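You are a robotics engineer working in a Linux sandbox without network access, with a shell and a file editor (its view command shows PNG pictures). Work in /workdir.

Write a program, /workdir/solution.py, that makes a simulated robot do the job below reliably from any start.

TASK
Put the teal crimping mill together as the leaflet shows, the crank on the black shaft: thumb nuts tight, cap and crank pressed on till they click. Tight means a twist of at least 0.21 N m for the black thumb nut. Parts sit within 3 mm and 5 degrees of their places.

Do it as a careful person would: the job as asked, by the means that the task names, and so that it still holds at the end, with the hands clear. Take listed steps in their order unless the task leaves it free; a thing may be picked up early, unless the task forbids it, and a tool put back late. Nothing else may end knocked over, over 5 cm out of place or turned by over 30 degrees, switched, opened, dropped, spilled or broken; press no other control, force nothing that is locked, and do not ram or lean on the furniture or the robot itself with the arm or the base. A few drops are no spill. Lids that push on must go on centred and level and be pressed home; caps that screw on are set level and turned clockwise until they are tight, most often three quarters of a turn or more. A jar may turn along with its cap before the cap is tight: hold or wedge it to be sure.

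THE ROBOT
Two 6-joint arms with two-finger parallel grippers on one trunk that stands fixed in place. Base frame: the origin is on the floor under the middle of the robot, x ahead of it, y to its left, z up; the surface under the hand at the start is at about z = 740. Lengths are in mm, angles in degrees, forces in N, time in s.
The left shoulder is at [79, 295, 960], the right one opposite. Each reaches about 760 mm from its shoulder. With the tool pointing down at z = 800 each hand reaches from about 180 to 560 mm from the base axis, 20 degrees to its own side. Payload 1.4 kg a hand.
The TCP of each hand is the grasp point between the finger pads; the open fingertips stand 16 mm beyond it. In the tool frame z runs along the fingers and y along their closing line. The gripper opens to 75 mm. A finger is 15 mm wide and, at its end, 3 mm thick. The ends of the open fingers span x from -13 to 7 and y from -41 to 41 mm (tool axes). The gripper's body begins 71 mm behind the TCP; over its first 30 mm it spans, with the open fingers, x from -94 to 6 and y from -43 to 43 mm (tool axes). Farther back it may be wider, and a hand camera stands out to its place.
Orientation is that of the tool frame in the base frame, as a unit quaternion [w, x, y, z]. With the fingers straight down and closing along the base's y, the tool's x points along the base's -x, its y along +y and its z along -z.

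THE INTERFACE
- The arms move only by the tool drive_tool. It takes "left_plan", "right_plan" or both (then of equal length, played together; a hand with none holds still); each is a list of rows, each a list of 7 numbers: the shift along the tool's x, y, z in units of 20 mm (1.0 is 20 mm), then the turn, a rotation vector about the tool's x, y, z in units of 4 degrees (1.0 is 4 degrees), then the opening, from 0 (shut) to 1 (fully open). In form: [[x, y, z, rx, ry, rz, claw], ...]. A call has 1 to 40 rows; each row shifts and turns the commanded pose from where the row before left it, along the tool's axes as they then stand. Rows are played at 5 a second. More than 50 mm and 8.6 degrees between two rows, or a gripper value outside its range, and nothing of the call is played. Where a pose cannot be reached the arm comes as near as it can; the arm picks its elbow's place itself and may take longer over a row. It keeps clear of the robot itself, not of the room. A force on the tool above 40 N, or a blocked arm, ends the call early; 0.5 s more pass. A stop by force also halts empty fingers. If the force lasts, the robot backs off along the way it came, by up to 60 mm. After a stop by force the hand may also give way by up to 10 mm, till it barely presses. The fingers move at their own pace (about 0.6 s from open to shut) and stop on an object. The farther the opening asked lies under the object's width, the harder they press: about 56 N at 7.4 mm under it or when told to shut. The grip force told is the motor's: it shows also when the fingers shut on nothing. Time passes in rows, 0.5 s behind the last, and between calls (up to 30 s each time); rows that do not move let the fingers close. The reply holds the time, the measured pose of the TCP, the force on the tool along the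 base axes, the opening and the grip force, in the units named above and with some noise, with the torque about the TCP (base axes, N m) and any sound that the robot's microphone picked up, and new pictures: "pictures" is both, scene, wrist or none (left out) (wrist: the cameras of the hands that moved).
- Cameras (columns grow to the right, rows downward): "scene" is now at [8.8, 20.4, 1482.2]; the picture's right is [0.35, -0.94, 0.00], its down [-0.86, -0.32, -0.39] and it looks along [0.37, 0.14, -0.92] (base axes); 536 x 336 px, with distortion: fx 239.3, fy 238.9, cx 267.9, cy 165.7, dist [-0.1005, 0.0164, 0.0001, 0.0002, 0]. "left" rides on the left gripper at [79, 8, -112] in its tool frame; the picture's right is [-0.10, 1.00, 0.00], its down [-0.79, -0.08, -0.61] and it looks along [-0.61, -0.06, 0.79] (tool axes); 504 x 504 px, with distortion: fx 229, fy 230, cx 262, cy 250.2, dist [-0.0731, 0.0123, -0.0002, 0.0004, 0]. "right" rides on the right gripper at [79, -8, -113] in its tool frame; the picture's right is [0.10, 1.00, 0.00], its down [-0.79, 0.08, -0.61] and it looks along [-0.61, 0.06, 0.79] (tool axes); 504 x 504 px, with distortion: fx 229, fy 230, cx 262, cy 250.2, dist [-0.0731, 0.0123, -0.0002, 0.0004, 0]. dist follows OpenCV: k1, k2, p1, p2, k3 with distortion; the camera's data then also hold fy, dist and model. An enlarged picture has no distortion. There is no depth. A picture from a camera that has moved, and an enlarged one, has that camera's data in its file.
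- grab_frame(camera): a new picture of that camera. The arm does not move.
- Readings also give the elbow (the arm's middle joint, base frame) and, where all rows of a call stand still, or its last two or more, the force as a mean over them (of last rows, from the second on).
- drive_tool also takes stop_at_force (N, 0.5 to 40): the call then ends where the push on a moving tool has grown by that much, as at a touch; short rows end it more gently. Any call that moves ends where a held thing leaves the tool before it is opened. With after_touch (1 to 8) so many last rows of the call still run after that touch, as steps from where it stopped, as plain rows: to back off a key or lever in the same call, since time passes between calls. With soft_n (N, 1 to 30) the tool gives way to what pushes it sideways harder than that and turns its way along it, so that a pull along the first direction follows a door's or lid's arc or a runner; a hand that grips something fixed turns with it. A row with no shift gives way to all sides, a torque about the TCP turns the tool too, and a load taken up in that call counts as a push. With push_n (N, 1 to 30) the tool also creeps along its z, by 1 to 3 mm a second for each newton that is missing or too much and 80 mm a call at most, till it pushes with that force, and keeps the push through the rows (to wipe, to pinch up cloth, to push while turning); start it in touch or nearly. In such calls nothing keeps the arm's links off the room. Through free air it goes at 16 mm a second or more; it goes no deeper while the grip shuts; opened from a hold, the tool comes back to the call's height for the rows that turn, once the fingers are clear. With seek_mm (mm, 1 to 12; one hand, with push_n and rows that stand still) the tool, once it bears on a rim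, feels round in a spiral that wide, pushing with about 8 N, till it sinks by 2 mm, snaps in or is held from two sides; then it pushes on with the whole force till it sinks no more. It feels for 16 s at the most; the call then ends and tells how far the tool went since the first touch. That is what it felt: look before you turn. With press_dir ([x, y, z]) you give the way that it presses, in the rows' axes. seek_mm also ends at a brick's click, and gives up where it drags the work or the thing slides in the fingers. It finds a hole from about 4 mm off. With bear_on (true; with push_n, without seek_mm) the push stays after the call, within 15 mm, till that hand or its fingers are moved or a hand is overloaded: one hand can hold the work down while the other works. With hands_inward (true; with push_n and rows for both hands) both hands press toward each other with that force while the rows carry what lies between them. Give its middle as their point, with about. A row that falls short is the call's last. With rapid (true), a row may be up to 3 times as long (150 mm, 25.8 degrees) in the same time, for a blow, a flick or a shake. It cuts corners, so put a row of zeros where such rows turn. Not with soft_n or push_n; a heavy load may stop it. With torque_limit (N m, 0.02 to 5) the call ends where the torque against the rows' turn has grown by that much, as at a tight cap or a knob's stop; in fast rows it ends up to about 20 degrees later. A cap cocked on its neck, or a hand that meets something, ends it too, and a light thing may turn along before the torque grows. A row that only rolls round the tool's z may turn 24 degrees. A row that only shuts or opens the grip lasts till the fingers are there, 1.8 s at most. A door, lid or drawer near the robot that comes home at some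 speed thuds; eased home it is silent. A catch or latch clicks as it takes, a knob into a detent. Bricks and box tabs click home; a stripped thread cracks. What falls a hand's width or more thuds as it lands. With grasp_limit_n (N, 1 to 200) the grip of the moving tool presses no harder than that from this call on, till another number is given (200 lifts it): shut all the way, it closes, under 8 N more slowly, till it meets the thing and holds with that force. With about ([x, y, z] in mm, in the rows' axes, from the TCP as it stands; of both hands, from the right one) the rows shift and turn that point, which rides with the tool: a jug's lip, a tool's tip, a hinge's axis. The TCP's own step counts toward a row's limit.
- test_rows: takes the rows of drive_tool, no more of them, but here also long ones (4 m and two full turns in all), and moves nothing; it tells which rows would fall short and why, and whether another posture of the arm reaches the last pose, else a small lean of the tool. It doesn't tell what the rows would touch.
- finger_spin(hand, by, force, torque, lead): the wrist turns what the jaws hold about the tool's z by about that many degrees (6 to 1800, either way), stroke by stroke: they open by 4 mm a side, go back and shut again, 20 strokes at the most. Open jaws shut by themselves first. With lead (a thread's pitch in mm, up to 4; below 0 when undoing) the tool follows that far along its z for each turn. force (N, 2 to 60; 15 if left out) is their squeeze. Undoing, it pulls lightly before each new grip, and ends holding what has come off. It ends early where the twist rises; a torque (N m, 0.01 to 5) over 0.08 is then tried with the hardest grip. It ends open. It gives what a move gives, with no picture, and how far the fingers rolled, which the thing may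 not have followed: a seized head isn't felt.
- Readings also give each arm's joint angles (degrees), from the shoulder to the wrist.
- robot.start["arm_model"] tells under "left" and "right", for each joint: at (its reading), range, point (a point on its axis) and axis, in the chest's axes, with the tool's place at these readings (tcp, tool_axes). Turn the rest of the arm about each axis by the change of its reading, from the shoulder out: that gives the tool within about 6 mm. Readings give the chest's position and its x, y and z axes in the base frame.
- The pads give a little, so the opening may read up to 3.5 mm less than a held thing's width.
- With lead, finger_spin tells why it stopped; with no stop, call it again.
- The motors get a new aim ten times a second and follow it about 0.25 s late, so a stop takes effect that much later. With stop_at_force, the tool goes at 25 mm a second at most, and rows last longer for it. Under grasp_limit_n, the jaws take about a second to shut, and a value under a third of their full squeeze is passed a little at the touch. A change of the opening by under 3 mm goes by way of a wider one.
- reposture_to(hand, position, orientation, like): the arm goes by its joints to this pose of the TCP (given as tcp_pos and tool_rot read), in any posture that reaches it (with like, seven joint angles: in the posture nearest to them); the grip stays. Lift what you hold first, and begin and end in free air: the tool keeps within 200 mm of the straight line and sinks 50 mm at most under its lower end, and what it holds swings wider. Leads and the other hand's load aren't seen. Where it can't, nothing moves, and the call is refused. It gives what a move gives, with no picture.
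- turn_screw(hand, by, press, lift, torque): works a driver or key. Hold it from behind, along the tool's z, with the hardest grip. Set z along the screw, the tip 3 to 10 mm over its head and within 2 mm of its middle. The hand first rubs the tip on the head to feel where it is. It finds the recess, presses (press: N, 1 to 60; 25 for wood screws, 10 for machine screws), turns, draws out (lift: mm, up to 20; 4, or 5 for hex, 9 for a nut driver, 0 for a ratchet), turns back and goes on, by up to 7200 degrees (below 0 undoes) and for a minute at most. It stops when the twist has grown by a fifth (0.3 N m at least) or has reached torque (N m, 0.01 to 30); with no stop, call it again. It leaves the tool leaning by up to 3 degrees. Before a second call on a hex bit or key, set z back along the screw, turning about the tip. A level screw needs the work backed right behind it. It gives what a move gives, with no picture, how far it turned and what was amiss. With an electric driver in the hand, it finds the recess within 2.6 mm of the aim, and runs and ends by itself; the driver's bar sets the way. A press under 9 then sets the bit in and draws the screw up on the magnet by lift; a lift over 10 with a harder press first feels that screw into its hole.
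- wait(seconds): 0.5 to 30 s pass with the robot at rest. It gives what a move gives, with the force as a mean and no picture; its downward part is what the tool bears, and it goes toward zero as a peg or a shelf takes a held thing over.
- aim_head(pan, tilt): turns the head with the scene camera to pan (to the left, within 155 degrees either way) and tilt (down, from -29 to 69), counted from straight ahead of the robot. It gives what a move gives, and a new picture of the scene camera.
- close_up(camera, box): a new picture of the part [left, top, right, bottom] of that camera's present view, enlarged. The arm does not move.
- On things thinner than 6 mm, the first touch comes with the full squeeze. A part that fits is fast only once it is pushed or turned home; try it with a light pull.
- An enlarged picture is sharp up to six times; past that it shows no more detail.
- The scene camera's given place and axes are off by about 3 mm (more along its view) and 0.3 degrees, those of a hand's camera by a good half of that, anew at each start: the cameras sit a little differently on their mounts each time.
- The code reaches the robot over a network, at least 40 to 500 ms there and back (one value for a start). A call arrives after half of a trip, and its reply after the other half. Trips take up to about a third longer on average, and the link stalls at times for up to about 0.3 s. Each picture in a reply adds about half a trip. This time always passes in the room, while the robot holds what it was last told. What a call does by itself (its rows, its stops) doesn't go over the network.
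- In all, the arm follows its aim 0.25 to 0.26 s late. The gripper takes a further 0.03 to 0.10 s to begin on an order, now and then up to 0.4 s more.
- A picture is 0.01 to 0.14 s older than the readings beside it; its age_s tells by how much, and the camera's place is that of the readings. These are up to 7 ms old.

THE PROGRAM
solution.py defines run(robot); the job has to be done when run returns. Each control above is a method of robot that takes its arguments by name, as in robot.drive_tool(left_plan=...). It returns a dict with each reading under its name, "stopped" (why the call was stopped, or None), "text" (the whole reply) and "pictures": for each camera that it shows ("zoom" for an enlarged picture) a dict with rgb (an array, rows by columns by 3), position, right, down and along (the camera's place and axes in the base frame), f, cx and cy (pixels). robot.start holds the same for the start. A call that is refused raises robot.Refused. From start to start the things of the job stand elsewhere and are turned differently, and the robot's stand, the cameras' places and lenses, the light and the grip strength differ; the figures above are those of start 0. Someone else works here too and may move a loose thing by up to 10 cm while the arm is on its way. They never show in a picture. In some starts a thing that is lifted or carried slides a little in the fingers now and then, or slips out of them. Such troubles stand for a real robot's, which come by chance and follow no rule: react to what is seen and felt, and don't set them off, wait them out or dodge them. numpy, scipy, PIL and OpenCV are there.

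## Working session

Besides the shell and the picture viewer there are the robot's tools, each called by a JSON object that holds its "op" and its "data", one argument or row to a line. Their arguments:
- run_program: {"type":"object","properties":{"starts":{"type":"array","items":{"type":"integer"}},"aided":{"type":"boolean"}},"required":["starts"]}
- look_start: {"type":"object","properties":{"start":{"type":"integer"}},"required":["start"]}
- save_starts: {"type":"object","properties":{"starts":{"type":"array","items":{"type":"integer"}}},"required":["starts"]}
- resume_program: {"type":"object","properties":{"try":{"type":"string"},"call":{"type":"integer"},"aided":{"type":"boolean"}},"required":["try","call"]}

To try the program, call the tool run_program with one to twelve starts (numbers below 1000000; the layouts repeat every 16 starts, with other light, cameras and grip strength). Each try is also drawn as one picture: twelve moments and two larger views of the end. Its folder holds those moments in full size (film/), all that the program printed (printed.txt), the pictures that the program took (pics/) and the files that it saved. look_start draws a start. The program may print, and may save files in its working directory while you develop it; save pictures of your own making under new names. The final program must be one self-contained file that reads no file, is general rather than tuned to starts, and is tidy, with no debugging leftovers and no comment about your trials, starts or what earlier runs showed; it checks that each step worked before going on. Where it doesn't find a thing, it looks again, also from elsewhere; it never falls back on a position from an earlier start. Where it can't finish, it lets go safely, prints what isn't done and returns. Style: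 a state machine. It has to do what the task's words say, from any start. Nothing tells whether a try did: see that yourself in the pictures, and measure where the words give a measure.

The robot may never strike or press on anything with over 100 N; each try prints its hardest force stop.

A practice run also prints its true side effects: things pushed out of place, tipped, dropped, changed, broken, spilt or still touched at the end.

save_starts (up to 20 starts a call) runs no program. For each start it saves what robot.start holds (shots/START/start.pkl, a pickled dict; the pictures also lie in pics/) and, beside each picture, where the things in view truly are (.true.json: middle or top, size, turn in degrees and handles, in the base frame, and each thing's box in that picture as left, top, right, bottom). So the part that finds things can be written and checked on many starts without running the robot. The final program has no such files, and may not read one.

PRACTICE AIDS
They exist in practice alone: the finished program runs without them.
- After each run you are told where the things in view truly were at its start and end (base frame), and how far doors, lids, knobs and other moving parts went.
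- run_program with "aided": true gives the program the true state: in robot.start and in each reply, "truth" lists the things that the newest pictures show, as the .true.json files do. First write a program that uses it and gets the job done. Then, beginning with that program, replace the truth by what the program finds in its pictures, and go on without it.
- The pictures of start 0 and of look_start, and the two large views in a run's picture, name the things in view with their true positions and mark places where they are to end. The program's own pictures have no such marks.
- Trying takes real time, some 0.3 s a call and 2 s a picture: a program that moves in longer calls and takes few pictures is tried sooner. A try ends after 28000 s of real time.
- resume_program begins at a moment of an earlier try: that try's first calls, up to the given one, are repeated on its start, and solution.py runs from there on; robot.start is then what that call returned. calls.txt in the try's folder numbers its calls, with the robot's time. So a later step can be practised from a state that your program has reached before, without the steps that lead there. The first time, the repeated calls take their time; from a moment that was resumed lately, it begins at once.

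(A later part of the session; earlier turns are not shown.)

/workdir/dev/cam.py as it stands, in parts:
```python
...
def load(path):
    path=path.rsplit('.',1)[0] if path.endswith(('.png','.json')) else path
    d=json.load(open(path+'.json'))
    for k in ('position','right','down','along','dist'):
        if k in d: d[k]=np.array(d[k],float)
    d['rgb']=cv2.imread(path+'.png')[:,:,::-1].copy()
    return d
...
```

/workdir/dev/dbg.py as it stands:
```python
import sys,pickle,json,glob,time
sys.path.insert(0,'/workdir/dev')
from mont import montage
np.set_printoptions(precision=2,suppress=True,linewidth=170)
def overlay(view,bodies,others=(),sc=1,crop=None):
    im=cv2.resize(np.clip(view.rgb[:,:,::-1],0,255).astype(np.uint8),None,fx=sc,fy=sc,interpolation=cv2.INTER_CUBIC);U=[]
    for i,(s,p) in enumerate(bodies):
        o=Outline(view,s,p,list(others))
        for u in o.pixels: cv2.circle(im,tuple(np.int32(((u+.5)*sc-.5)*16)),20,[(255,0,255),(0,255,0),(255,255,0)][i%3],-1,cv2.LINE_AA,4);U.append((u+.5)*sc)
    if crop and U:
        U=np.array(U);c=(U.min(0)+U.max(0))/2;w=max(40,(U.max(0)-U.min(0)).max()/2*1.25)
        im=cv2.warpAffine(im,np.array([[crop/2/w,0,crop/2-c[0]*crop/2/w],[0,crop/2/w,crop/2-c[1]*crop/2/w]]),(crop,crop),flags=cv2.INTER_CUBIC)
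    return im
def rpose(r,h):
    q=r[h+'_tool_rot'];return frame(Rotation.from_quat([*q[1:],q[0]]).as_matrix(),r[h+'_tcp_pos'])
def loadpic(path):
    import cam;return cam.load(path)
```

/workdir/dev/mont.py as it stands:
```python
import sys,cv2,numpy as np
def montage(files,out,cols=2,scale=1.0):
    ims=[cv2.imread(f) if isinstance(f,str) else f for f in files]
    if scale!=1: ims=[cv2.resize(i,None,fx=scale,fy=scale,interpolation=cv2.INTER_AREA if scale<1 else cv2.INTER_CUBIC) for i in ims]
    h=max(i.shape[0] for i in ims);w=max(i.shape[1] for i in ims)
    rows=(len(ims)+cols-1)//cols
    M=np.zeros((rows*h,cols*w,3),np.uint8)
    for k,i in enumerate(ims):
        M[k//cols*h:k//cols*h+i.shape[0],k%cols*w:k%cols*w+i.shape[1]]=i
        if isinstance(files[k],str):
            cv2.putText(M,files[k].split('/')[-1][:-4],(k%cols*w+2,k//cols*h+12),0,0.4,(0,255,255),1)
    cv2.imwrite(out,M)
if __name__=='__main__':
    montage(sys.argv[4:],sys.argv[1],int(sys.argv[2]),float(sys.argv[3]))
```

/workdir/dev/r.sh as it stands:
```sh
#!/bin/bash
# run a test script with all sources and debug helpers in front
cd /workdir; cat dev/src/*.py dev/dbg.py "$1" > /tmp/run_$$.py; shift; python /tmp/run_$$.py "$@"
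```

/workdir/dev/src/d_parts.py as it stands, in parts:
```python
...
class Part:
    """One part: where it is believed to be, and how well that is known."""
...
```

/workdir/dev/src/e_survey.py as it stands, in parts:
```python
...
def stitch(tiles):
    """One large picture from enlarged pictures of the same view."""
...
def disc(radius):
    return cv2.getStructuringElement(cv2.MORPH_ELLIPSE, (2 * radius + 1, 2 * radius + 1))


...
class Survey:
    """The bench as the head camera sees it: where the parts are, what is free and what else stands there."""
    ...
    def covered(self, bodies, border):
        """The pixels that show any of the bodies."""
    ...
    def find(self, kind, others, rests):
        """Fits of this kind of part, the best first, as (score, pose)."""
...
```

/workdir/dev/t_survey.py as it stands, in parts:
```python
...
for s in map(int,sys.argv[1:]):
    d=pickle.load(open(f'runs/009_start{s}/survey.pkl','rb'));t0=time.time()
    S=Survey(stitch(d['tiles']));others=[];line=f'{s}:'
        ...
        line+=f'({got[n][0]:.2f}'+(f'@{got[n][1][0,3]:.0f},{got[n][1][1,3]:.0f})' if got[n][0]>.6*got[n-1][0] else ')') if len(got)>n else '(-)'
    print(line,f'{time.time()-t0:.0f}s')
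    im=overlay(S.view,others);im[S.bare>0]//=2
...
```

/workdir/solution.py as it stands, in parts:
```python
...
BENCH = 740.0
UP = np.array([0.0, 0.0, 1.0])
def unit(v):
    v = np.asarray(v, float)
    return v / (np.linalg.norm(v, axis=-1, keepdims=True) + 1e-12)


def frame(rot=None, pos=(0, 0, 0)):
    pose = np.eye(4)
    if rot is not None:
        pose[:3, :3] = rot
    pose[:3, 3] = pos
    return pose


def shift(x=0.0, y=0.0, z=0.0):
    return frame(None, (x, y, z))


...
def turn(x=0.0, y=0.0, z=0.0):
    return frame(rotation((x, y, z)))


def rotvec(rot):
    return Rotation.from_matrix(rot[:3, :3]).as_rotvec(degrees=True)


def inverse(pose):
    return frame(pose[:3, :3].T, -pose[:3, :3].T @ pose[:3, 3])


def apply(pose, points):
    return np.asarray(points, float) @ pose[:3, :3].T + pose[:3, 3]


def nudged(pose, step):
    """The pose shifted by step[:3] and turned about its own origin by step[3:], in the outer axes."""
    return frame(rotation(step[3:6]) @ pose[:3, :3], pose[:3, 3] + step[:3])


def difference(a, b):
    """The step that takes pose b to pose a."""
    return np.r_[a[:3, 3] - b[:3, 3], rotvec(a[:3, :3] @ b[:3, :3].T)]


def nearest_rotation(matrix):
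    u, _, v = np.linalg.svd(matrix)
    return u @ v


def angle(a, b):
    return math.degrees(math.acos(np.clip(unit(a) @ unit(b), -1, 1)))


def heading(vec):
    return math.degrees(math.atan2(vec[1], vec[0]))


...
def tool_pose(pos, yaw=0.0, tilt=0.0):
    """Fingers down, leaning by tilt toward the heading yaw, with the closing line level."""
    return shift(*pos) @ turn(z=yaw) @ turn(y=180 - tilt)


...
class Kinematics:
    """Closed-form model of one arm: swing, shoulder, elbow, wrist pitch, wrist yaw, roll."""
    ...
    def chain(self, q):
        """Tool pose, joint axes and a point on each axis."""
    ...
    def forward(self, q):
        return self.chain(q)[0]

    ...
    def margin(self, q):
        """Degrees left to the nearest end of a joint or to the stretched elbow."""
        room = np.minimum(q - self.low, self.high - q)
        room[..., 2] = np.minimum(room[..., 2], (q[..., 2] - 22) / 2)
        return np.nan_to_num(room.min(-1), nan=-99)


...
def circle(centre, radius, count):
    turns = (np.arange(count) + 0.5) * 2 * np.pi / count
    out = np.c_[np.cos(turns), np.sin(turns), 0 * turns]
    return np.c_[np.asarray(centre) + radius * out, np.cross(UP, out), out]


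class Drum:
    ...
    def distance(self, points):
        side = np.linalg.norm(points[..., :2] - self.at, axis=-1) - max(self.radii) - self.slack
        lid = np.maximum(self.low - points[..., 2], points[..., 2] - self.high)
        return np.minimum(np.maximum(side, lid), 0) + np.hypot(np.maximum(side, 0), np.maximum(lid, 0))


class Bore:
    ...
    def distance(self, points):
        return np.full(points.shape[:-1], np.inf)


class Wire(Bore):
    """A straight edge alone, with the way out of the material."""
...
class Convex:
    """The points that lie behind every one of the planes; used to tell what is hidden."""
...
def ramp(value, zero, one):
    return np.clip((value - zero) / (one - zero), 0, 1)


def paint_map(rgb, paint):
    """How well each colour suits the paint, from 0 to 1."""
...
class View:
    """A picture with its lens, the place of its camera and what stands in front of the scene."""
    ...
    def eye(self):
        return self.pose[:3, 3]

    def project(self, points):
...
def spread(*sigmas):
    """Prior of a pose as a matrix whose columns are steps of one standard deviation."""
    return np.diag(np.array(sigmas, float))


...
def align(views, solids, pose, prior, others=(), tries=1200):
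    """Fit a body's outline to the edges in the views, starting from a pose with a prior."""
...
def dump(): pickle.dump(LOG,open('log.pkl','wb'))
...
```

```bash
cd /workdir; cat > dev/src/f_arm.py <<'EOF'
# -------------------------------------------------------------------- hand

FULL_OPENING, TIP = 75.0, 15.0


def finger_edge(z):
    """Tool x of the sloped side of a finger at this depth."""
    return np.interp(z, (-52, -40, -20, 0, TIP), (-94, -65, -41, -20, -6))


def finger_thickness(z):
    return np.interp(z, (-60, -40, -12, TIP), (25, 20, 7, 3))


def hand_points(opening):
    """Points on the fingers, the gripper's body, its motor and its camera, in the tool frame."""
    points = [(x, side * (opening / 2 + y), z) for z in (TIP, 9, 2, -6, -15, -25, -36, -48)
              for x in np.linspace(finger_edge(z), 6.5, int(2 + (6.5 - finger_edge(z)) / (8 if z > -20 else 20)))
              for y in (0, finger_thickness(z)) for side in (-1, 1)]
    half = max(43, opening / 2 + 25)
    points += [(x, y, -60) for x in np.linspace(-94, 6, 8) for y in (-half, -half / 2, 0, half / 2, half)]
    points += [(x, y, -101) for x in (-94, -44, 6) for y in (-43, 43)]
    points += [point for z in (-135, -170) for point in circle((-44, 0, z), 33, 6)[:, :3]]
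    points += [(79 + x, y, -114 + z) for x in (-14, 14) for y in (-21, 0, 21) for z in (-16, 14)]
    return np.array(points + [(25, 0, -118), (48, 0, -116)], float)


def finger_screens(opening):
    """The fingers as solids that hide things from the hand's camera."""
    return [Convex([(1, 0, 0), (0, 0, 1), (0, 0, -1), (0, -side, 0), (0, side, 0.2), (-0.71, 0, 0.71)],
                   [7.5, TIP + 1, 60, 0.3 - opening / 2, opening / 2 + 7, 16]) for side in (-1, 1)]


def finger_wires(opening):
    wires, z = [], 14.76
    for side in (-1, 1):
        inner, outer = side * (opening / 2 - 0.33), side * opening / 2
        corner = (-6.1, inner, z - 1)
        wires += [Wire("black", (6.5, outer + side * 6.44, -8), (6.5, outer + side * 2.76, z - 2), (0, side, 0), 14),
                  Wire("black", (6.5, inner + side * 2, z), (6.5, inner + side * 0.3, z), (0, 0, 1), 4),
                  Wire("black", (5, inner, z), corner, (0, -side, 1), 10),
                  Wire("black", corner, (-27.3, inner, -15), (-1, 0, 1), 14)]
    return wires


class Trouble(Exception):
    """A step did not go as it should."""


class Link:
    """The robot, with its latest readings and the sounds heard since they were last cleared."""

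    def __init__(self, robot):
        self.robot, self.reading, self.heard = robot, robot.start, ""

    def call(self, control, **arguments):
        try:
            reply = getattr(self.robot, control)(**arguments)
        except self.robot.Refused as refusal:
            raise Trouble(f"{control} was refused: {refusal}") from refusal
        if "left_tcp_pos" in reply:
            self.reading = reply
        self.heard += reply["text"]
        return reply

    def close_up(self, camera, view, points):
        """An enlarged picture of what the camera's view shows of these points."""
        pixels = view.project(points)
        box = np.r_[np.maximum(pixels.min(0), 0), np.minimum(pixels.max(0), view.size)]
        if min(box[2:] - box[:2]) < 8:
            raise Trouble("the thing to be looked at is out of view")
        return self.call("close_up", camera=camera, box=box.tolist())["pictures"]["zoom"]


class Arm:
    """One arm. Poses are true ones; a filter learns from pictures how far the readings are off."""

    LOCAL = np.array([2.2, 2.2, 2.2, 0.4, 0.4, 0.5])

    def __init__(self, link, name):
        start = link.robot.start
        self.link, self.name = link, name
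        chest = frame(nearest_rotation(np.array(start["chest axes"]).T), start["chest position"])
        self.kin = Kinematics(start["arm_model"][name], chest)
        self.error = np.zeros(15)
        self.doubt = np.diag(np.r_[np.full(6, 2.5), np.full(3, 8.0), self.LOCAL] ** 2)
        self.mount, self.gain, self.lens = np.zeros(3), np.ones(3), start["pictures"][name]
        self.lens_pose = inverse(self.read) @ View(self.lens).pose
        self.aim, self.opening = self.read, self.width
        self.part = self.grip = None
        self.calibrated = False

    def value(self, key):
        return np.array(self.link.reading[f"{self.name}_{key}"], float)

    @property
    def read(self):
        return frame(Rotation.from_quat(np.roll(self.value("tool_rot"), -1)).as_matrix(), self.value("tcp_pos"))

    @property
    def width(self):
        return float(self.value("width"))

    @property
    def angles(self):
        return self.value("joint angles")[Kinematics.JOINTS]

    @property
    def pose(self):
        q = self.angles
        bent = self.kin.forward(q + self.error[:6]) @ inverse(self.kin.forward(q)) @ self.read
        return nudged(shift(*self.error[6:9]) @ bent, self.error[9:])

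    def solve(self, poses):
        """The joint readings at which the tool truly has these poses, and the elbow and wrist points."""
        q, elbow, knuckle = self.kin.solve(shift(*-self.error[6:9]) @ poses)
        return q - self.error[:6], elbow, knuckle

    def reading_for(self, pose):
        q = self.solve(nudged(pose, -self.error[9:]))[0]
        if self.kin.margin(q) < -5:
            raise Trouble(f"the {self.name} arm does not reach there")
        return self.kin.forward(q)

    def drift(self, before):
        """Let the local part of the error fade with the way that the joints have gone."""
        way = np.linalg.norm(self.angles - before)
        keep = math.exp(-way / 40 - 0.04 * min(way, 1))
        fade = np.r_[np.ones(9), np.full(6, keep)]
        self.error *= fade
        self.doubt = self.doubt * np.outer(fade, fade) + np.diag(np.r_[np.zeros(9), (1 - keep ** 2) * self.LOCAL ** 2])

    def rows(self, aims):
        rows, last = [], self.aim
        for aim in aims:
            step = inverse(last) @ aim
            rows.append([*(step[:3, 3] / 20), *(rotvec(step) / 4), float(np.clip(self.opening / FULL_OPENING, 0, 1))])
            last = aim
        return rows

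    def command(self, control, **arguments):
        """Call a control that moves this arm in a way of its own."""
        before, lag = self.angles, difference(self.aim, self.read)
        reply = self.link.call(control, **arguments)
        self.aim = nudged(self.read, np.clip(lag, -3, 3) * [0, 0, 0, 1, 1, 1])
        self.drift(before)
        return reply

    def drive(self, aims, **options):
        """Play commanded poses; gives the reply of the last call."""
        for first in range(0, len(aims), 40):
            batch = aims[first:first + 40]
            reply = self.command("drive_tool", **{self.name + "_plan": self.rows(batch)}, **options)
            if reply["stopped"] or "push_n" in options:
                break
            self.aim = batch[-1]
        return reply

    def line(self, pose, pace=12.0, **options):
        """Move straight to a pose, by pace millimetres a row."""
        step = difference(self.reading_for(pose), self.read)
        count = int(max(np.linalg.norm(step[:3]) / pace, np.linalg.norm(step[3:]) / min(7, pace / 2))) + 1
        return self.drive([nudged(self.aim, step * (k + 1) / count) for k in range(count)], **options)

    def settle(self, pose, within=0.8, tries=3):
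        """Move to a pose and work off what the soft joints leave over."""
        for _ in range(tries):
            miss = difference(pose, self.pose)
            if np.linalg.norm(miss * [1, 1, 1, 1.3, 1.3, 0.6]) < within:
                return
            stopped = self.line(pose)["stopped"]
            if stopped:
                raise Trouble(f"the {self.name} hand was stopped: {stopped}")

    def set_opening(self, opening, **options):
        self.opening = opening
        return self.drive([self.aim], **options)

    def view(self, picture):
        """A hand picture with the camera where it truly is."""
        tool = self.pose
        view = View(picture, tool @ shift(*-self.mount) @ inverse(self.read), [(finger_screens(self.width), tool)])
        view.rgb *= self.gain
        return view

    def look(self, centre=None, radius=0.0):
        """A new picture, enlarged to the ball of this radius where a centre is given."""
        if centre is None:
            return self.view(self.link.call("grab_frame", camera=self.name)["pictures"][self.name])
        lens = View(self.lens)
        lens.pose = self.pose @ shift(*-self.mount) @ self.lens_pose
        ball = centre + radius * np.r_[lens.pose[:3, :2].T, -lens.pose[:3, :2].T]
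        return self.view(self.link.close_up(self.name, lens, ball))

    def sway(self, point):
        """How the error terms move the things that the camera sees at this point."""
        tool, axes, points = self.kin.chain(self.angles + self.error[:6])
        motion = np.c_[np.r_[np.radians(np.cross(axes, tool[:3, 3] - points)).T, axes.T], np.eye(6, 3), np.eye(6)]
        motion[:3] += np.radians(np.cross(motion[3:].T, point - tool[:3, 3])).T
        return -motion

    def prior(self, pose, own):
        """Prior for seeing a body whose pose has the prior own."""
        sway = self.sway(pose[:3, 3])
        return np.linalg.cholesky(sway @ self.doubt @ sway.T + own @ own.T)

    def learn(self, views, fit, pose, own):
        """Share out a fit's offset between the hand's error and the body's pose; gives the body's pose."""
        sway, before = self.sway(pose[:3, 3]), self.pose
        both = sway @ self.doubt @ sway.T + own @ own.T
        share = np.linalg.solve(both, difference(fit.pose, pose))
        cross = self.doubt @ sway.T
        self.error += cross @ share
        self.doubt -= cross @ fit.information @ np.linalg.solve(np.eye(6) + both @ fit.information, cross.T)
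        self.doubt = (self.doubt + self.doubt.T) / 2
        pose = nudged(pose, own @ own.T @ share)
        correction = pose @ inverse(fit.pose)
        self.error[9:] += difference(correction @ before, self.pose)
        for view in views:
            view.pose = correction @ view.pose
            view.screens = [(solids, correction @ place) for solids, place in view.screens]
        return pose

    def fit_fingers(self):
        """Find where the camera sits on the hand from the outline of the open fingers."""
        view, tool = self.look(apply(self.pose, (0, 0, 8)), self.width / 2 + 14), self.pose
        view.screens = []
        fit = align([view], finger_wires(self.width), tool, spread(1.7, 1.7, 1.7, 0.1, 0.1, 0.1), tries=600)
        if fit.support > 0.6:
            self.mount += apply(inverse(tool), fit.pose[:3, 3])
        return fit.support > 0.6


EOF
cat > dev/explore_probe.py <<'EOF'
def run(robot):
    link=Link(robot);arms={h:Arm(link,h) for h in('left','right')};out=[];first=True
    A=arms['left'];B=arms['right']
    B.line(tool_pose((200,-520,1020)),35)
    rng=np.random.default_rng(0)
    for call in range(50):
        poses=[]
        while len(poses)<5:
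            T=tool_pose((rng.uniform(170,330),rng.uniform(-200,400),rng.choice([752,790,860])),rng.uniform(-180,180),rng.choice([-30,-15,0,15,30,45]))
            if A.kin.margin(A.kin.solve(T)[0])>4: poses.append(T)
        for T in poses:
            r=robot.test_rows(left_plan=A.rows([T]))
            if first or len(out)==7: print({k:v for k,v in r.items() if k!='text'}.keys(),r['text'][:700]);first=False
            out.append((T,r['text']))
    pickle.dump(out,open('probe.pkl','wb'))
EOF
cat > dev/mk.sh <<'EOF'
#!/bin/bash
# build solution.py from the sources plus the given extra files
cd /workdir; cat dev/src/*.py "$@" > solution.py; python -c "import solution"
EOF
chmod +x dev/mk.sh; echo "import pickle" > dev/pk.py; dev/mk.sh dev/pk.py dev/explore_probe.py
```

```text
(no output)
```

{"op": "run_program", "data": {
  "starts": [0]
}}

```text
start 0: the program ran to its end; ended at 32 s after 251 calls; force stops 0; side effects: none; picture: runs/010_start0/film.png
truly, at the start (base frame, mm): brass bush middle [267.0, 141.0, 749.0], turned -162.0 degrees; silver shafted roller middle [496.0, 193.0, 754.0], turned -16.0 degrees; nylon gear middle [205.0, -10.0, 748.0], turned -87.0 degrees; brass bush middle [459.0, 68.0, 749.0], turned -110.0 degrees; black shafted roller middle [397.0, 342.0, 808.0], turned -91.0 degrees; nylon gear middle [499.0, 6.0, 748.0], turned -119.0 degrees; bridge bar middle [323.0, -151.0, 762.0], turned -118.0 degrees; black thumb nut middle [324.0, 348.0, 748.0], turned -80.0 degrees; black thumb nut middle [297.0, 82.0, 748.0], turned -90.0 degrees; red shaft cap middle [326.0, 158.0, 746.0], turned -87.0 degrees; red crank middle [255.0, -190.0, 756.0], turned 128.0 degrees; parts board middle [299.0, -139.0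, 752.0], turned -118.0 degrees; roller block middle [397.0, 307.0, 753.0], turned -91.0 degrees; pink crepe daisy middle [363.0, 460.0, 781.0], turned -90.0 degrees; white crepe daisy middle [438.0, 460.0, 781.0], turned -90.0 degrees; stem block middle [398.0, 500.0, 757.0], turned -90.0 degrees
truly, at the end (base frame, mm): brass bush middle [267.0, 141.0, 749.0], turned -162.0 degrees; silver shafted roller middle [496.0, 193.0, 754.0], turned -16.0 degrees; nylon gear middle [205.0, -10.0, 748.0], turned -87.0 degrees; brass bush middle [459.0, 68.0, 749.0], turned -110.0 degrees; black shafted roller middle [397.0, 342.0, 808.0], turned -91.0 degrees; nylon gear middle [499.0, 6.0, 748.0], turned -119.0 degrees; bridge bar middle [323.0, -151.0, 762.0], turned -118.0 degrees; black thumb nut middle [324.0, 348.0, 748.0], turned -80.0 degrees; black thumb nut middle [297.0, 82.0, 748.0], turned -90.0 degrees; red shaft cap middle [326.0, 158.0, 746.0], turned -87.0 degrees; red crank middle [255.0, -190.0, 756.0], turned 128.0 degrees; large petal middle [254.0, -480.0, 767.0], turned 0.0 degrees; large petal middle [254.0, -550.0, 767.0], turned 0.0 degrees; large petal middle [254.0, -410.0, 767.0], turned 0.0 degrees; large petal middle [254.0, -620.0, 767.0], turned 0.0 degrees; petal drying bar middle [223.0, -515.0, 750.0], turned -90.0 degrees
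dict_keys(['stopped', 'left hand would fall short', 'pictures']) left hand would fall short: row 1 (row 1: the arm would meet the robot's body; short by 94.0 mm and 44.0 degrees; no clear posture reaches the last pose from here; it does with the tool turned by [-3.0, 30.0, 0.0] degrees about the base axes)
dict_keys(['stopped', 'every row is in reach', 'pictures']) every row is in reach
```

```bash
cd /workdir; cat > dev/t2.py <<'EOF'
import collections,re
D=pickle.load(open('runs/010_start0/probe.pkl','rb'));st=pickle.load(open('shots/0/start.pkl','rb'))
K=Kinematics(st['arm_model']['left'],shift(0,0,960))
print(collections.Counter(re.sub(r'[-\d.]+','#',t)[:75] for T,t in D))
P=hand_points(75);R=[]
for T,t in D:
    q,el,kn=K.solve(T);w=apply(T,K.wrist)
    W=apply(T,P);cam=apply(T,(79,0,-112));bad='short' in t
    R.append((bad,T,w,kn,cam,q,t))
# best box: x<X, z in [Z0,Z1]
best=[]
for X in range(100,200,8):
  for Z0 in range(760,960,20):
    for Z1 in range(880,1100,20):
      for rad in (0,20,40):
        if Z1<=Z0: continue
        err=0
        for bad,T,w,kn,cam,q,t in R:
            W=apply(T,P);pts=np.vstack([W,w-[rad,0,0],kn-[rad,0,0]])
            hit=((pts[:,0]<X)&(pts[:,2]>Z0)&(pts[:,2]<Z1)&(pts[:,1]<345)).any()
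            err+=(1 if hit and not bad else 2 if bad and not hit else 0)
        best.append((err,X,Z0,Z1,rad))
print(sum(r[0] for r in R),sorted(best)[:6])
err,X,Z0,Z1,rad=min(best)
for bad,T,w,kn,cam,q,t in R:
    pts=np.vstack([apply(T,P),w-[rad,0,0],kn-[rad,0,0]]);hit=((pts[:,0]<X)&(pts[:,2]>Z0)&(pts[:,2]<Z1)&(pts[:,1]<345)).any()
    if hit!=bad: print(int(bad),T[:3,3].round(),w.round(),kn.round(),cam.round(),q.round(),re.findall(r'short by ([\d.]+)',t))
EOF
dev/r.sh dev/t2.py
```

```text
Counter({'every row is in reach': 154, "left hand would fall short: row # (row #: the arm would meet the robot's bo": 92, 'left hand would fall short: row # (row #: joint # at its end (# is at the s': 4})
96 [(34, 156, 760, 880, 0), (34, 156, 760, 880, 20), (34, 156, 760, 880, 40), (38, 156, 760, 900, 0), (38, 156, 760, 900, 20), (38, 156, 760, 900, 40)]
1 [248. 334. 752.] [194. 401. 901.] [192. 400. 975.] [163. 439. 775.] [-37.  15. 161.   2.  45. -88.] ['78.0']
1 [240. 373. 752.] [280. 353. 918.] [280. 353. 992.] [170. 409. 864.] [-14.  18. 146.  16.  90. -40.] ['4.0']
1 [269. 397. 790.] [185. 419. 939.] [ 160.  395. 1004.] [138. 431. 813.] [-43.  -1. 166. -13.  53. -48.] ['53.0']
0 [225.  58. 860.] [ 145.   25. 1009.] [ 147.   19. 1082.] [100.   7. 883.] [ 73.  13. 123.  49. 135.  97.] []
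0 [228. 146. 790.] [227. 147. 962.] [ 213.  159. 1034.] [163. 229. 878.] [ 42.   5. 148.  13.  88.  -9.] []
1 [261. 391. 752.] [236. 428. 918.] [236. 428. 992.] [304. 326. 864.] [-36.  17. 148.  15.  90.  87.] ['9.0']
0 [183.  -6. 860.] [  98.    9. 1009.] [  95.   30. 1080.] [ 50.  17. 883.] [ 83.   9. 128.  26. 132.  66.] []
1 [313.  76. 752.] [268.  80. 918.] [248. 101. 986.] [189.  87. 809.] [ 47.  26. 135.  -4. 109.  37.] ['8.0']
0 [260. 158. 860.] [ 175.  176. 1009.] [ 143.  211. 1066.] [128. 186. 883.] [ 47. -25. 161.   5. 114.  26.] []
1 [204.  46. 860.] [ 160.   47. 1026.] [ 160.   47. 1100.] [283.  43. 972.] [  68.    7.  126.   47.   90. -113.] ['132.0']
0 [279. 261. 860.] [184. 186. 982.] [ 179.  190. 1056.] [289. 268. 996.] [  43.  -11.  155.   31.  120. -101.] []
0 [237.  35. 860.] [145. -44. 982.] [ 150.  -62. 1054.] [246.  44. 996.] [ 76.  31. 104.  59. 116. -60.] []
0 [188. -22. 790.] [187. -22. 962.] [ 184.  -15. 1036.] [ 82. -20. 878.] [ 68.  28. 115.  31. 104.  67.] []
0 [209. 295. 860.] [ 184.  331. 1026.] [ 184.  331. 1100.] [254. 230. 972.] [-14. -29. 154.  55.  90. 110.] []
1 [212. 365. 790.] [198. 485. 912.] [215. 508. 980.] [214. 353. 926.] [-53.  25. 138.  39.  70.  39.] ['33.0']
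0 [263.  55. 790.] [262.  54. 962.] [ 257.   62. 1035.] [160.  34. 878.] [ 50.  23. 123.  27. 103.  61.] []
1 [223. 198. 790.] [223. 198. 962.] [ 211.  206. 1034.] [191. 298. 878.] [ 32.  -2. 154.  16.  80. -39.] ['13.0']
0 [190.  24. 860.] [ 105.   22. 1009.] [ 104.   24. 1083.] [237.  25. 989.] [ 81.  10. 126.  41. 105. -98.] []
1 [224. 351. 752.] [202. 390. 918.] [203. 391. 992.] [162. 459. 809.] [-33.   9. 159.  13.  60. -93.] ['59.0']
1 [202. 382. 752.] [215. 466. 901.] [226. 478. 973.] [195. 335. 881.] [-47.  25. 142.  25.  82.  33.] ['47.0']
0 [266. 335. 790.] [265. 335. 962.] [ 248.  332. 1034.] [163. 356. 878.] [-10.   1. 152.  13.  85. -21.] []
1 [213. 397. 790.] [214. 397. 962.] [ 218.  400. 1036.] [292. 328. 878.] [-32.  -0. 152.  32. 104. 107.] ['36.0']
0 [288. 196. 860.] [ 209.  233. 1009.] [ 161.  255. 1061.] [165. 254. 883.] [ 24. -28. 163.  -0.  89.  -1.] []
```

```bash
cd /workdir; cat > dev/t2.py <<'EOF'
import collections,re
from scipy.optimize import differential_evolution as de
D=[d for d in pickle.load(open('runs/010_start0/probe.pkl','rb')) if 'joint' not in d[1][:70]];st=pickle.load(open('shots/0/start.pkl','rb'))
K=Kinematics(st['arm_model']['left'],shift(0,0,960))
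P=hand_points(75);bad=np.array(['short' in t for T,t in D])
W=np.array([apply(T,P) for T,t in D]);Q=np.array([K.solve(T)[0] for T,t in D])
def depth(p):
    X,Z1,Rr,Z3,X0,qe=p
    a=np.minimum(X-W[...,0],Z1-W[...,2]).max(1)
    b=np.minimum(Rr-np.hypot(W[...,0]-X0,W[...,1]-300),Z3-W[...,2]).max(1)
    return np.maximum(np.maximum(a,b),(Q[:,2]-qe)*3)
f=lambda p:np.logaddexp(0,-depth(p)*np.where(bad,1,-1)/3).sum()
r=de(f,[(100,200),(780,950),(50,200),(800,1050),(0,120),(140,185)],seed=1,maxiter=40,popsize=10);print(r.x,r.fun)
d=depth(r.x)
for i in np.flatnonzero((d>0)!=bad): print(int(bad[i]),round(d[i]),D[i][0][:3,3].round(),apply(D[i][0],(79,0,-112)).round(),Q[i].round(),re.findall(r'short by ([\d.]+)',D[i][1]))
EOF
dev/r.sh dev/t2.py
```

```text
[162.7  852.8  120.96 884.33   3.75 172.75] 13.81478643293735
1 -2 [240. 264. 790.] [283. 360. 878.] [  11.    0.  152.   31.   75. -103.] ['3.0']
1 -4 [313.  76. 752.] [189.  87. 809.] [ 47.  26. 135.  -4. 109.  37.] ['8.0']
0 1 [259. 263. 752.] [191. 367. 809.] [ -0.   8. 163.  -9.  65. -53.] []
0 1 [275. 361. 752.] [191. 453. 809.] [-27.  14. 153.   4.  61. -73.] []
1 -2 [175.   9. 860.] [ 43.  34. 883.] [ 84.   6. 132.  25. 133.  67.] ['6.0']
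```

```bash
cd /workdir
cat > dev/src/g_plan.py <<'EOF'
# ---------------------------------------------------------------- planning

class Room:
    """What the hands have to keep clear of."""

    CELL, CORNER, SIZE = 4.0, np.array([140.0, -660.0]), (170, 330)
    LOW, TALL = 27.0, 170.0

    def __init__(self, parts):
        self.parts, self.mill = parts, Part(MILL)
        self.low = self.tall = self.open = None

    def bodies(self, *skip):
        return [part.body for part in (self.mill, *self.parts) if part.pose is not None and part not in skip]

    def chart(self, survey):
        """Map what stands on the bench besides the parts: wooden holders are low, the rest counts as tall."""
        cells = np.stack(np.meshgrid(*map(np.arange, self.SIZE), indexing="ij"), -1) * self.CELL + self.CORNER
        pixels = survey.view.project(np.dstack([cells, np.full(self.SIZE, BENCH)])).astype(np.float32)
        known = survey.covered(self.bodies(), 7)
        things = (survey.bare == 0) & ~known & ~survey.view.masked
        wood = things & (paint_map(survey.rgb, "wood") > 0.5)
        tall = cv2.morphologyEx(np.uint8(things & ~cv2.dilate(np.uint8(wood), disc(9)).astype(bool)),
                                cv2.MORPH_OPEN, disc(9))
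        wood = cv2.morphologyEx(np.uint8(wood), cv2.MORPH_OPEN, disc(5))
        bare, wood, tall = (cv2.remap(np.uint8(mask), pixels, None, cv2.INTER_NEAREST, borderMode=mode)
                            for mask, mode in ((survey.bare, cv2.BORDER_CONSTANT), (wood, cv2.BORDER_CONSTANT),
                                               (tall, cv2.BORDER_REPLICATE)))
        front = np.flatnonzero(bare.any(1))[0] + 3
        wood[:front] = tall[:front] = 0
        self.low, self.tall, self.open = (
            self.CELL * (cv2.distanceTransform(1 - mask, cv2.DIST_L2, 3) - cv2.distanceTransform(mask, cv2.DIST_L2, 3))
            for mask in (wood, tall, 1 - bare))

    def lookup(self, chart, points):
        index = np.clip(np.rint((points[..., :2] - self.CORNER) / self.CELL).astype(int), 0, np.array(self.SIZE) - 1)
        return chart[index[..., 0], index[..., 1]]

    def clutter_gap(self, points):
        height = points[..., 2] - BENCH
        return np.minimum(np.maximum(self.lookup(self.low, points), height - self.LOW),
                          np.maximum(self.lookup(self.tall, points) + 0.2 * height, height - self.TALL))

    @staticmethod
    def trunk_gap(points):
        x, y, z = points[..., 0], np.abs(points[..., 1]), points[..., 2]
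        return np.maximum(np.minimum(np.maximum(x - 162, z - 852), np.maximum(x - 122, z - 884)), y - 420)

    def gap(self, points, skip):
        """Distance from points to the bench, the robot's trunk, the mill and the parts."""
        gap = np.minimum(points[..., 2] - BENCH, self.trunk_gap(points))
        for solids, pose in self.bodies(*skip):
            near = np.linalg.norm(points - pose[:3, 3], axis=-1) < (75 if solids in SMALL else 170)
            if near.any():
                gap[near] = np.minimum(gap[near], body_gap(solids, apply(inverse(pose), points[near])))
        return gap

    def measure(self, arm, poses, points, skip):
        """Joint margins of tool poses, and the gaps that the hand and forearm leave to things and to clutter."""
        q, elbow, knuckle = arm.solve(poses)
        spots = np.einsum("nij,kj->nki", poses[:, :3, :3], points) + poses[:, None, :3, 3]
        limb = np.nan_to_num(np.stack([knuckle + (elbow - knuckle) * k for k in (0, 0.25, 0.5)], 1))
        spots, girth = np.concatenate([spots, limb], 1), np.r_[np.zeros(len(points)), 36, 32, 32]
        return arm.kin.margin(q), self.gap(spots, skip) - girth, self.clutter_gap(spots) - girth

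    def cost(self, arm, poses, opening, skip):
        """How awkward each tool pose is; infinite where it is out of reach or touches something."""
        cost = np.full(len(poses), np.inf)
        reached = arm.kin.margin(arm.solve(poses)[0]) > 3
        if reached.any():
            points = hand_points(opening)
            margin, gap, clutter = self.measure(arm, poses[reached], points, skip)
            lever = np.r_[np.linalg.norm(points - (0, 0, TIP), axis=1), 200, 200, 200]
            slack, clutter = ((value - 0.9 - 0.04 * lever) / (3 + 0.1 * lever) for value in (gap, clutter))
            slack, clutter = slack.min(1), clutter.min(1)
            cost[reached] = (2 * ramp(margin, 14, 3) ** 2 + np.where(slack < 0, np.inf, ramp(slack, 1, 0) ** 2)
                             + 8 * ramp(clutter, 1, -2) ** 2)
        return cost

    def route(self, arm, goal):
        """Poses of a free way for the hand and what it holds, or None."""
        points, start = hand_points(max(arm.width, arm.opening)), arm.pose
        if arm.part:
            points = np.vstack([points, apply(arm.grip, arm.part.kind.points[::4])])
        _, gap, clutter = self.measure(arm, np.array([start, goal]), points, [arm.part])
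        ends = np.minimum(gap, clutter + 5).min(1) - 2
        best = -6, None
        for rise, back in ((0, 0), (35, 0), (70, 0), (70, 50), (120, 30), (120, 80), (190, 60), (190, 130)):
            height = max(start[2, 3], goal[2, 3]) + rise
            vias = [shift(*(-back * unit(pose[:2, 3] - arm.kin.base[:2])), height - pose[2, 3]) @ pose
                    for pose in (start, goal)]
            knots = arm.solve(np.array([start, *vias, goal]))[0]
            if arm.kin.margin(knots[1:3]).min() < 1 and rise or np.isnan(knots).any():
                continue
            way = [q for a, b in zip(knots, knots[1:])
                   for q in np.linspace(a, b, int(np.abs(b - a).max() / 2.5) + 2)[1:]]
            poses = np.array([shift(*arm.error[6:9]) @ arm.kin.forward(q + arm.error[:6]) for q in way])
            _, gap, clutter = self.measure(arm, poses, points, [arm.part])
            from_ends = np.linalg.norm(poses[:, None, :3, 3] - [start[:3, 3], goal[:3, 3]], axis=-1)
            wanted = np.minimum((ends + 0.15 * from_ends).min(1), 22)
            spare = (np.minimum(gap, clutter + 5).min(1) - wanted).min()
            if spare > best[0]:
                best = spare, way
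            if spare >= 0:
                break
        return best[1]


def body_gap(solids, points):
    return np.min([solid.distance(points) for solid in solids], 0)


SMALL = [kind.solids for kind in (BUSH, NUT, GEAR, CAP)]


class Grasp:
    """The tool's pose in the frame of a part, the part's width there and how much the grasp is disliked."""

    def __init__(self, pose, width, cost):
        self.pose, self.width, self.cost = pose, width, cost


def pinch(point, lean, width, depth, floor=None, spin=0.0, cost=0.0):
    """A grasp at a point on an upright axis, depth beyond the TCP, with the fingertips kept above a floor."""
    pose = tool_pose(point, spin, lean) @ shift(-2.5 * math.sin(math.radians(2 * lean)), 0, -depth)
    if floor is not None and abs(lean) < 90:
        pose = shift(z=max(0, floor - apply(pose, [(6.5, 0, TIP), (-6, 0, TIP)])[:, 2].min())) @ pose
    return Grasp(pose, width, cost + min(abs(lean) / 35, 1.5) ** 2 * 0.6)


def grasps(kind):
    """The ways to hold a kind of part; those of round parts may be spun about the part's axis."""
    steep, flat = (0, 10, 20, 30, 42, -12, -25), (-60, -48, 60, 90, -90)
    if kind in (SILVER, BLACK):
        top = kind.points[:, 2].max()
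        ways = [pinch((0, 0, top - 14), lean, 7.8, 0) for lean in steep]
        ways += [pinch((0, 0, z), lean, 28.4, 6, cost=z / 200) for lean in (*flat, 68) for z in (45, 62)]
    elif kind is BRIDGE:
        ways = [pinch((0, 0, 4), lean, 32, 7, floor, spin, cost) for lean in steep for spin in (90, -90)
                for floor, cost in ((-2.5, 0), (2, 1))]
    elif kind is CRANK:
        ways = [pinch((x, 0, z), lean, 18, 10.5, spin=spin, cost=0.5) for x, z in ((0, 9), (44, 38))
                for lean in flat for spin in (90, -90)]
        ways += [Grasp(shift(24, 0, 20.5) @ turn(x=side) @ tool_pose((0, 0, 0), spin, 0) @ turn(z=0) @ turn(y=-lean)
                       @ shift(z=-10.5), 5, 1 + (lean / 45) ** 2)
                 for side in (90, -90) for spin in (0, 180) for lean in (0, 20, 35, -20)]
    else:
        z, width, floor = {BUSH: (13, 22, 9.3), NUT: (10, 27, 3), GEAR: (10.5, 17, 6.5), CAP: (6, 16, 2.2)}[kind]
        ways = [pinch((0, 0, z), lean, width, 9, floor) for lean in (*steep, *flat)]
    return [way for way in ways
            if body_gap(kind.solids, apply(way.pose, hand_points(way.width + 2))).min() > -0.3]


class Reach:
    """For a part at one of some poses: the best tool pose of each hand and grasp, and its cost."""

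    def __init__(self, room, arms, part, poses, ways, rise, placing, extra=None):
        spins = [turn(z=spin) for spin in (range(0, 360, 12) if part.kind.symmetry == 0 else [0])]
        stands = np.array([pose @ spin for pose in poses for spin in spins])
        extra = np.repeat(np.zeros(len(poses)) if extra is None else extra, len(spins))
        self.cost = np.full((len(arms), len(ways)), np.inf)
        self.stand = np.zeros((len(arms), len(ways), 4, 4))
        for i, arm in enumerate(arms):
            for j, way in enumerate(ways):
                tools, opening = stands @ way.pose, way.width + (RELEASE if placing else APPROACH)
                cost = extra + room.cost(arm, tools, opening, [part])
                for other in (tools @ shift(z=-STANDOFF), shift(z=rise) @ tools):
                    good = np.isfinite(cost)
                    if good.any():
                        cost[good] += 0.3 * room.cost(arm, other[good], opening, [part])
                self.cost[i, j], self.stand[i, j] = cost.min(), stands[cost.argmin()]


APPROACH, RELEASE, STANDOFF = 16.0, 8.0, 32.0
EOF
cat > dev/t_plan.py <<'EOF'
class FakeRobot:
    def __init__(s,n): s.start=pickle.load(open(f'shots/{n}/start.pkl','rb'))
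import os
def world(s):
    f=f'/tmp/world{s}.pkl'
    d=pickle.load(open(f'runs/009_start{s}/survey.pkl','rb'));S=Survey(stitch(d['tiles']))
    order=((MILL,1),(BRIDGE,1),(NUT,2),(BLACK,1),(CRANK,1),(BUSH,2),(CAP,1),(SILVER,1),(GEAR,2))
    if not os.path.exists(f):
        others=[]
        for kind,n in order:
            got=[]
            for sc,p in S.find(kind,others,kind.rests if kind is CRANK else kind.rests[:1]):
                if all(np.linalg.norm(p[:3,3]-q[:3,3])>15 for q in got): got.append(p)
            others+=[(kind.solids,p) for p in got[:n]]
        pickle.dump([p for _,p in others],open(f,'wb'))
    P=[Part(k,p) for k,p in zip([k for k,n in order for _ in range(n)],pickle.load(open(f,'rb')))]
    room=Room(P[1:]);m=P[0].pose;room.mill.pose=shift(*m[:2,3],740)@turn(z=(heading(m[:2,0])+90)%180-90);room.chart(S);return room
if __name__=='__main__' and len(sys.argv)>1:
  for s in map(int,sys.argv[1:]):
    room=world(s);link=Link(FakeRobot(s));arms=[Arm(link,h) for h in('left','right')];M=room.mill.pose
    line=f'{s} mill{M[:2,3].round()}';t0=time.time()
    for kind,at,rise in ((BUSH,(0,15,8.3),18),(BUSH,(0,-15,8.3),18),(SILVER,(0,15,8.3),28),(BLACK,(0,-15,8.3),28),(BRIDGE,(0,0,88),50),(NUT,(0,64,96),20),(NUT,(0,-64,96),20),(GEAR,(0,15,96),32),(GEAR,(0,-15,96),41),(CAP,(0,15,112),16),(CRANK,(0,-15,112),25)):
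        ways=grasps(kind);T=M@shift(*at);extra=None
        goals=[T]
        if kind is BRIDGE: goals=[T,T@turn(z=180)]
        if kind is CRANK: goals=[T@turn(z=-90+a) for a in range(0,360,15)];extra=[0]+[3]*23
        best=None
        for part in [p for p in room.parts if p.kind is kind and not p.fitted]:
            a=Reach(room,arms,part,[part.pose],ways,30,False);b=Reach(room,arms,part,goals,ways,rise,True,extra)
            c=a.cost+b.cost+[w.cost for w in ways];i,j=np.unravel_index(c.argmin(),c.shape)
            if best is None or c[i,j]<best[0]: best=(c[i,j],part,i,j,b,a)
        c,part,i,j,b,a=best;lean=angle(ways[j].pose[:3,2],-UP)
        line+=f' {kind.name[:4]}:'+(f'{"LR"[i]}{lean:.0f}/{c:.1f}' if np.isfinite(c) else f'X{np.isfinite(a.cost).sum(1)}{np.isfinite(b.cost).sum(1)}')
        if kind is CRANK and np.isfinite(c): line+=f' w{ways[j].width} yaw{heading(b.stand[i,j][:2,0]):.0f}'
        part.pose=T;part.fitted=True
    print(line,f'{time.time()-t0:.0f}s')
    im=np.dstack([room.low<0,room.tall<0,room.open>40]).astype(np.uint8)[::-1,::-1]*255;cv2.imwrite(f'/tmp/ch{s}.png',im)
EOF
dev/r.sh dev/t_plan.py 0 1 2 3 4 5 & dev/r.sh dev/t_plan.py 6 7 8 9 10 11; wait; python dev/mont.py /tmp/m.png 4 1 /tmp/ch{0,3,5,7,9,10,6,2}.png
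```

```text
6 mill[379. -58.] bras:X[7 1][0 0] bras:X[1 1][0 0] silv:X[1 1][14 13] blac:L12/0.1 brid:R0/8.0 thum:L0/0.8 thum:R0/0.8 gear:R0/0.0 gear:R12/0.3 shaf:X[0 0][10 10] cran:X[0 0][10  7] 14s
7 mill[377.  -5.] bras:X[7 4][0 0] bras:X[7 6][0 0] silv:X[0 0][15 15] blac:L0/0.0 brid:R0/8.0 thum:L12/0.8 thum:R0/0.8 gear:R0/0.0 gear:R10/0.1 shaf:R12/0.8 cran:X[0 0][10  8] 19s
8 mill[425. -10.] bras:X[6 3][0 0] bras:X[7 2][0 0] silv:X[0 0][15 14] blac:L12/0.1 brid:R10/8.0 thum:L0/0.5 thum:L20/2.0 gear:L0/0.0 gear:R0/0.0 shaf:X[0 0][11 11] cran:X[0 0][11  8] 17s
9 mill[379. -61.] bras:X[7 0][0 0] bras:X[7 5][0 0] silv:X[0 0][15 14] blac:L12/0.1 brid:R0/8.0 thum:L0/0.9 thum:L25/1.8 gear:R0/0.0 gear:R0/0.0 shaf:X[0 0][10 10] cran:X[0 0][10  7] 16s
10 mill[480.  -6.] bras:X[4 0][0 0] bras:X[7 7][0 0] silv:X[0 0][13 12] blac:L20/0.2 brid:R20/7.2 thum:L0/0.8 thum:R30/1.6 gear:R20/0.2 gear:R20/0.3 shaf:X[0 0][9 9] cran:X[1 3][14 11] 15s
11 mill[432.  41.] bras:X[7 7][0 0] bras:X[6 0][0 0] silv:X[0 0][15 13] blac:L0/0.0 brid:R20/8.2 thum:L0/0.9 thum:L0/1.2 gear:L0/0.0 gear:L10/0.1 shaf:X[0 0][10  9] cran:X[0 0][ 9 10] 15s
0 mill[383.  43.] bras:X[7 5][0 0] bras:X[7 7][0 0] silv:X[0 0][15 14] blac:L0/0.0 brid:R10/8.0 thum:L0/0.5 thum:R0/0.7 gear:L12/0.1 gear:L20/0.2 shaf:X[0 0][10 10] cran:R90/13.5 w18 yaw90 18s
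1 mill[475.  43.] bras:X[3 1][0 0] bras:X[7 0][0 0] silv:X[4 0][14  9] blac:L12/0.1 brid:R30/7.7 thum:L0/0.6 thum:R0/1.4 gear:L0/0.0 gear:L20/0.3 shaf:X[0 0][8 7] cran:X[0 0][10 13] 16s
2 mill[469. -14.] bras:X[7 1][0 0] bras:X[7 0][0 0] silv:X[0 0][13 12] blac:L20/0.2 brid:R20/7.5 thum:L0/0.8 thum:R20/2.5 gear:L12/0.1 gear:R12/0.1 shaf:X[0 0][9 9] cran:X[0 1][15 10] 16s
3 mill[430. -69.] bras:X[7 3][0 0] bras:X[7 0][0 0] silv:X[0 3][13 14] blac:L20/0.3 brid:R10/5.4 thum:R0/0.8 thum:L42/1.8 gear:R0/0.0 gear:R12/0.1 shaf:R10/0.7 cran:R90/6.6 w18 yaw75 15s
4 mill[427. -18.] bras:X[7 7][0 0] bras:X[7 7][0 0] silv:X[2 2][15 14] blac:L12/0.1 brid:R10/7.6 thum:L0/1.0 thum:R0/0.8 gear:R0/0.0 gear:R0/0.0 shaf:X[0 0][11 11] cran:X[0 3][11  8] 19s
5 mill[482.  90.] bras:X[7 0][0 0] bras:X[7 0][0 0] silv:X[2 4][15  6] blac:L0/0.0 brid:R42/11.2 thum:L0/1.0 thum:R30/1.3 gear:L0/0.0 gear:L42/1.8 shaf:L10/0.7 cran:R90/4.9 w18 yaw90 12s
```

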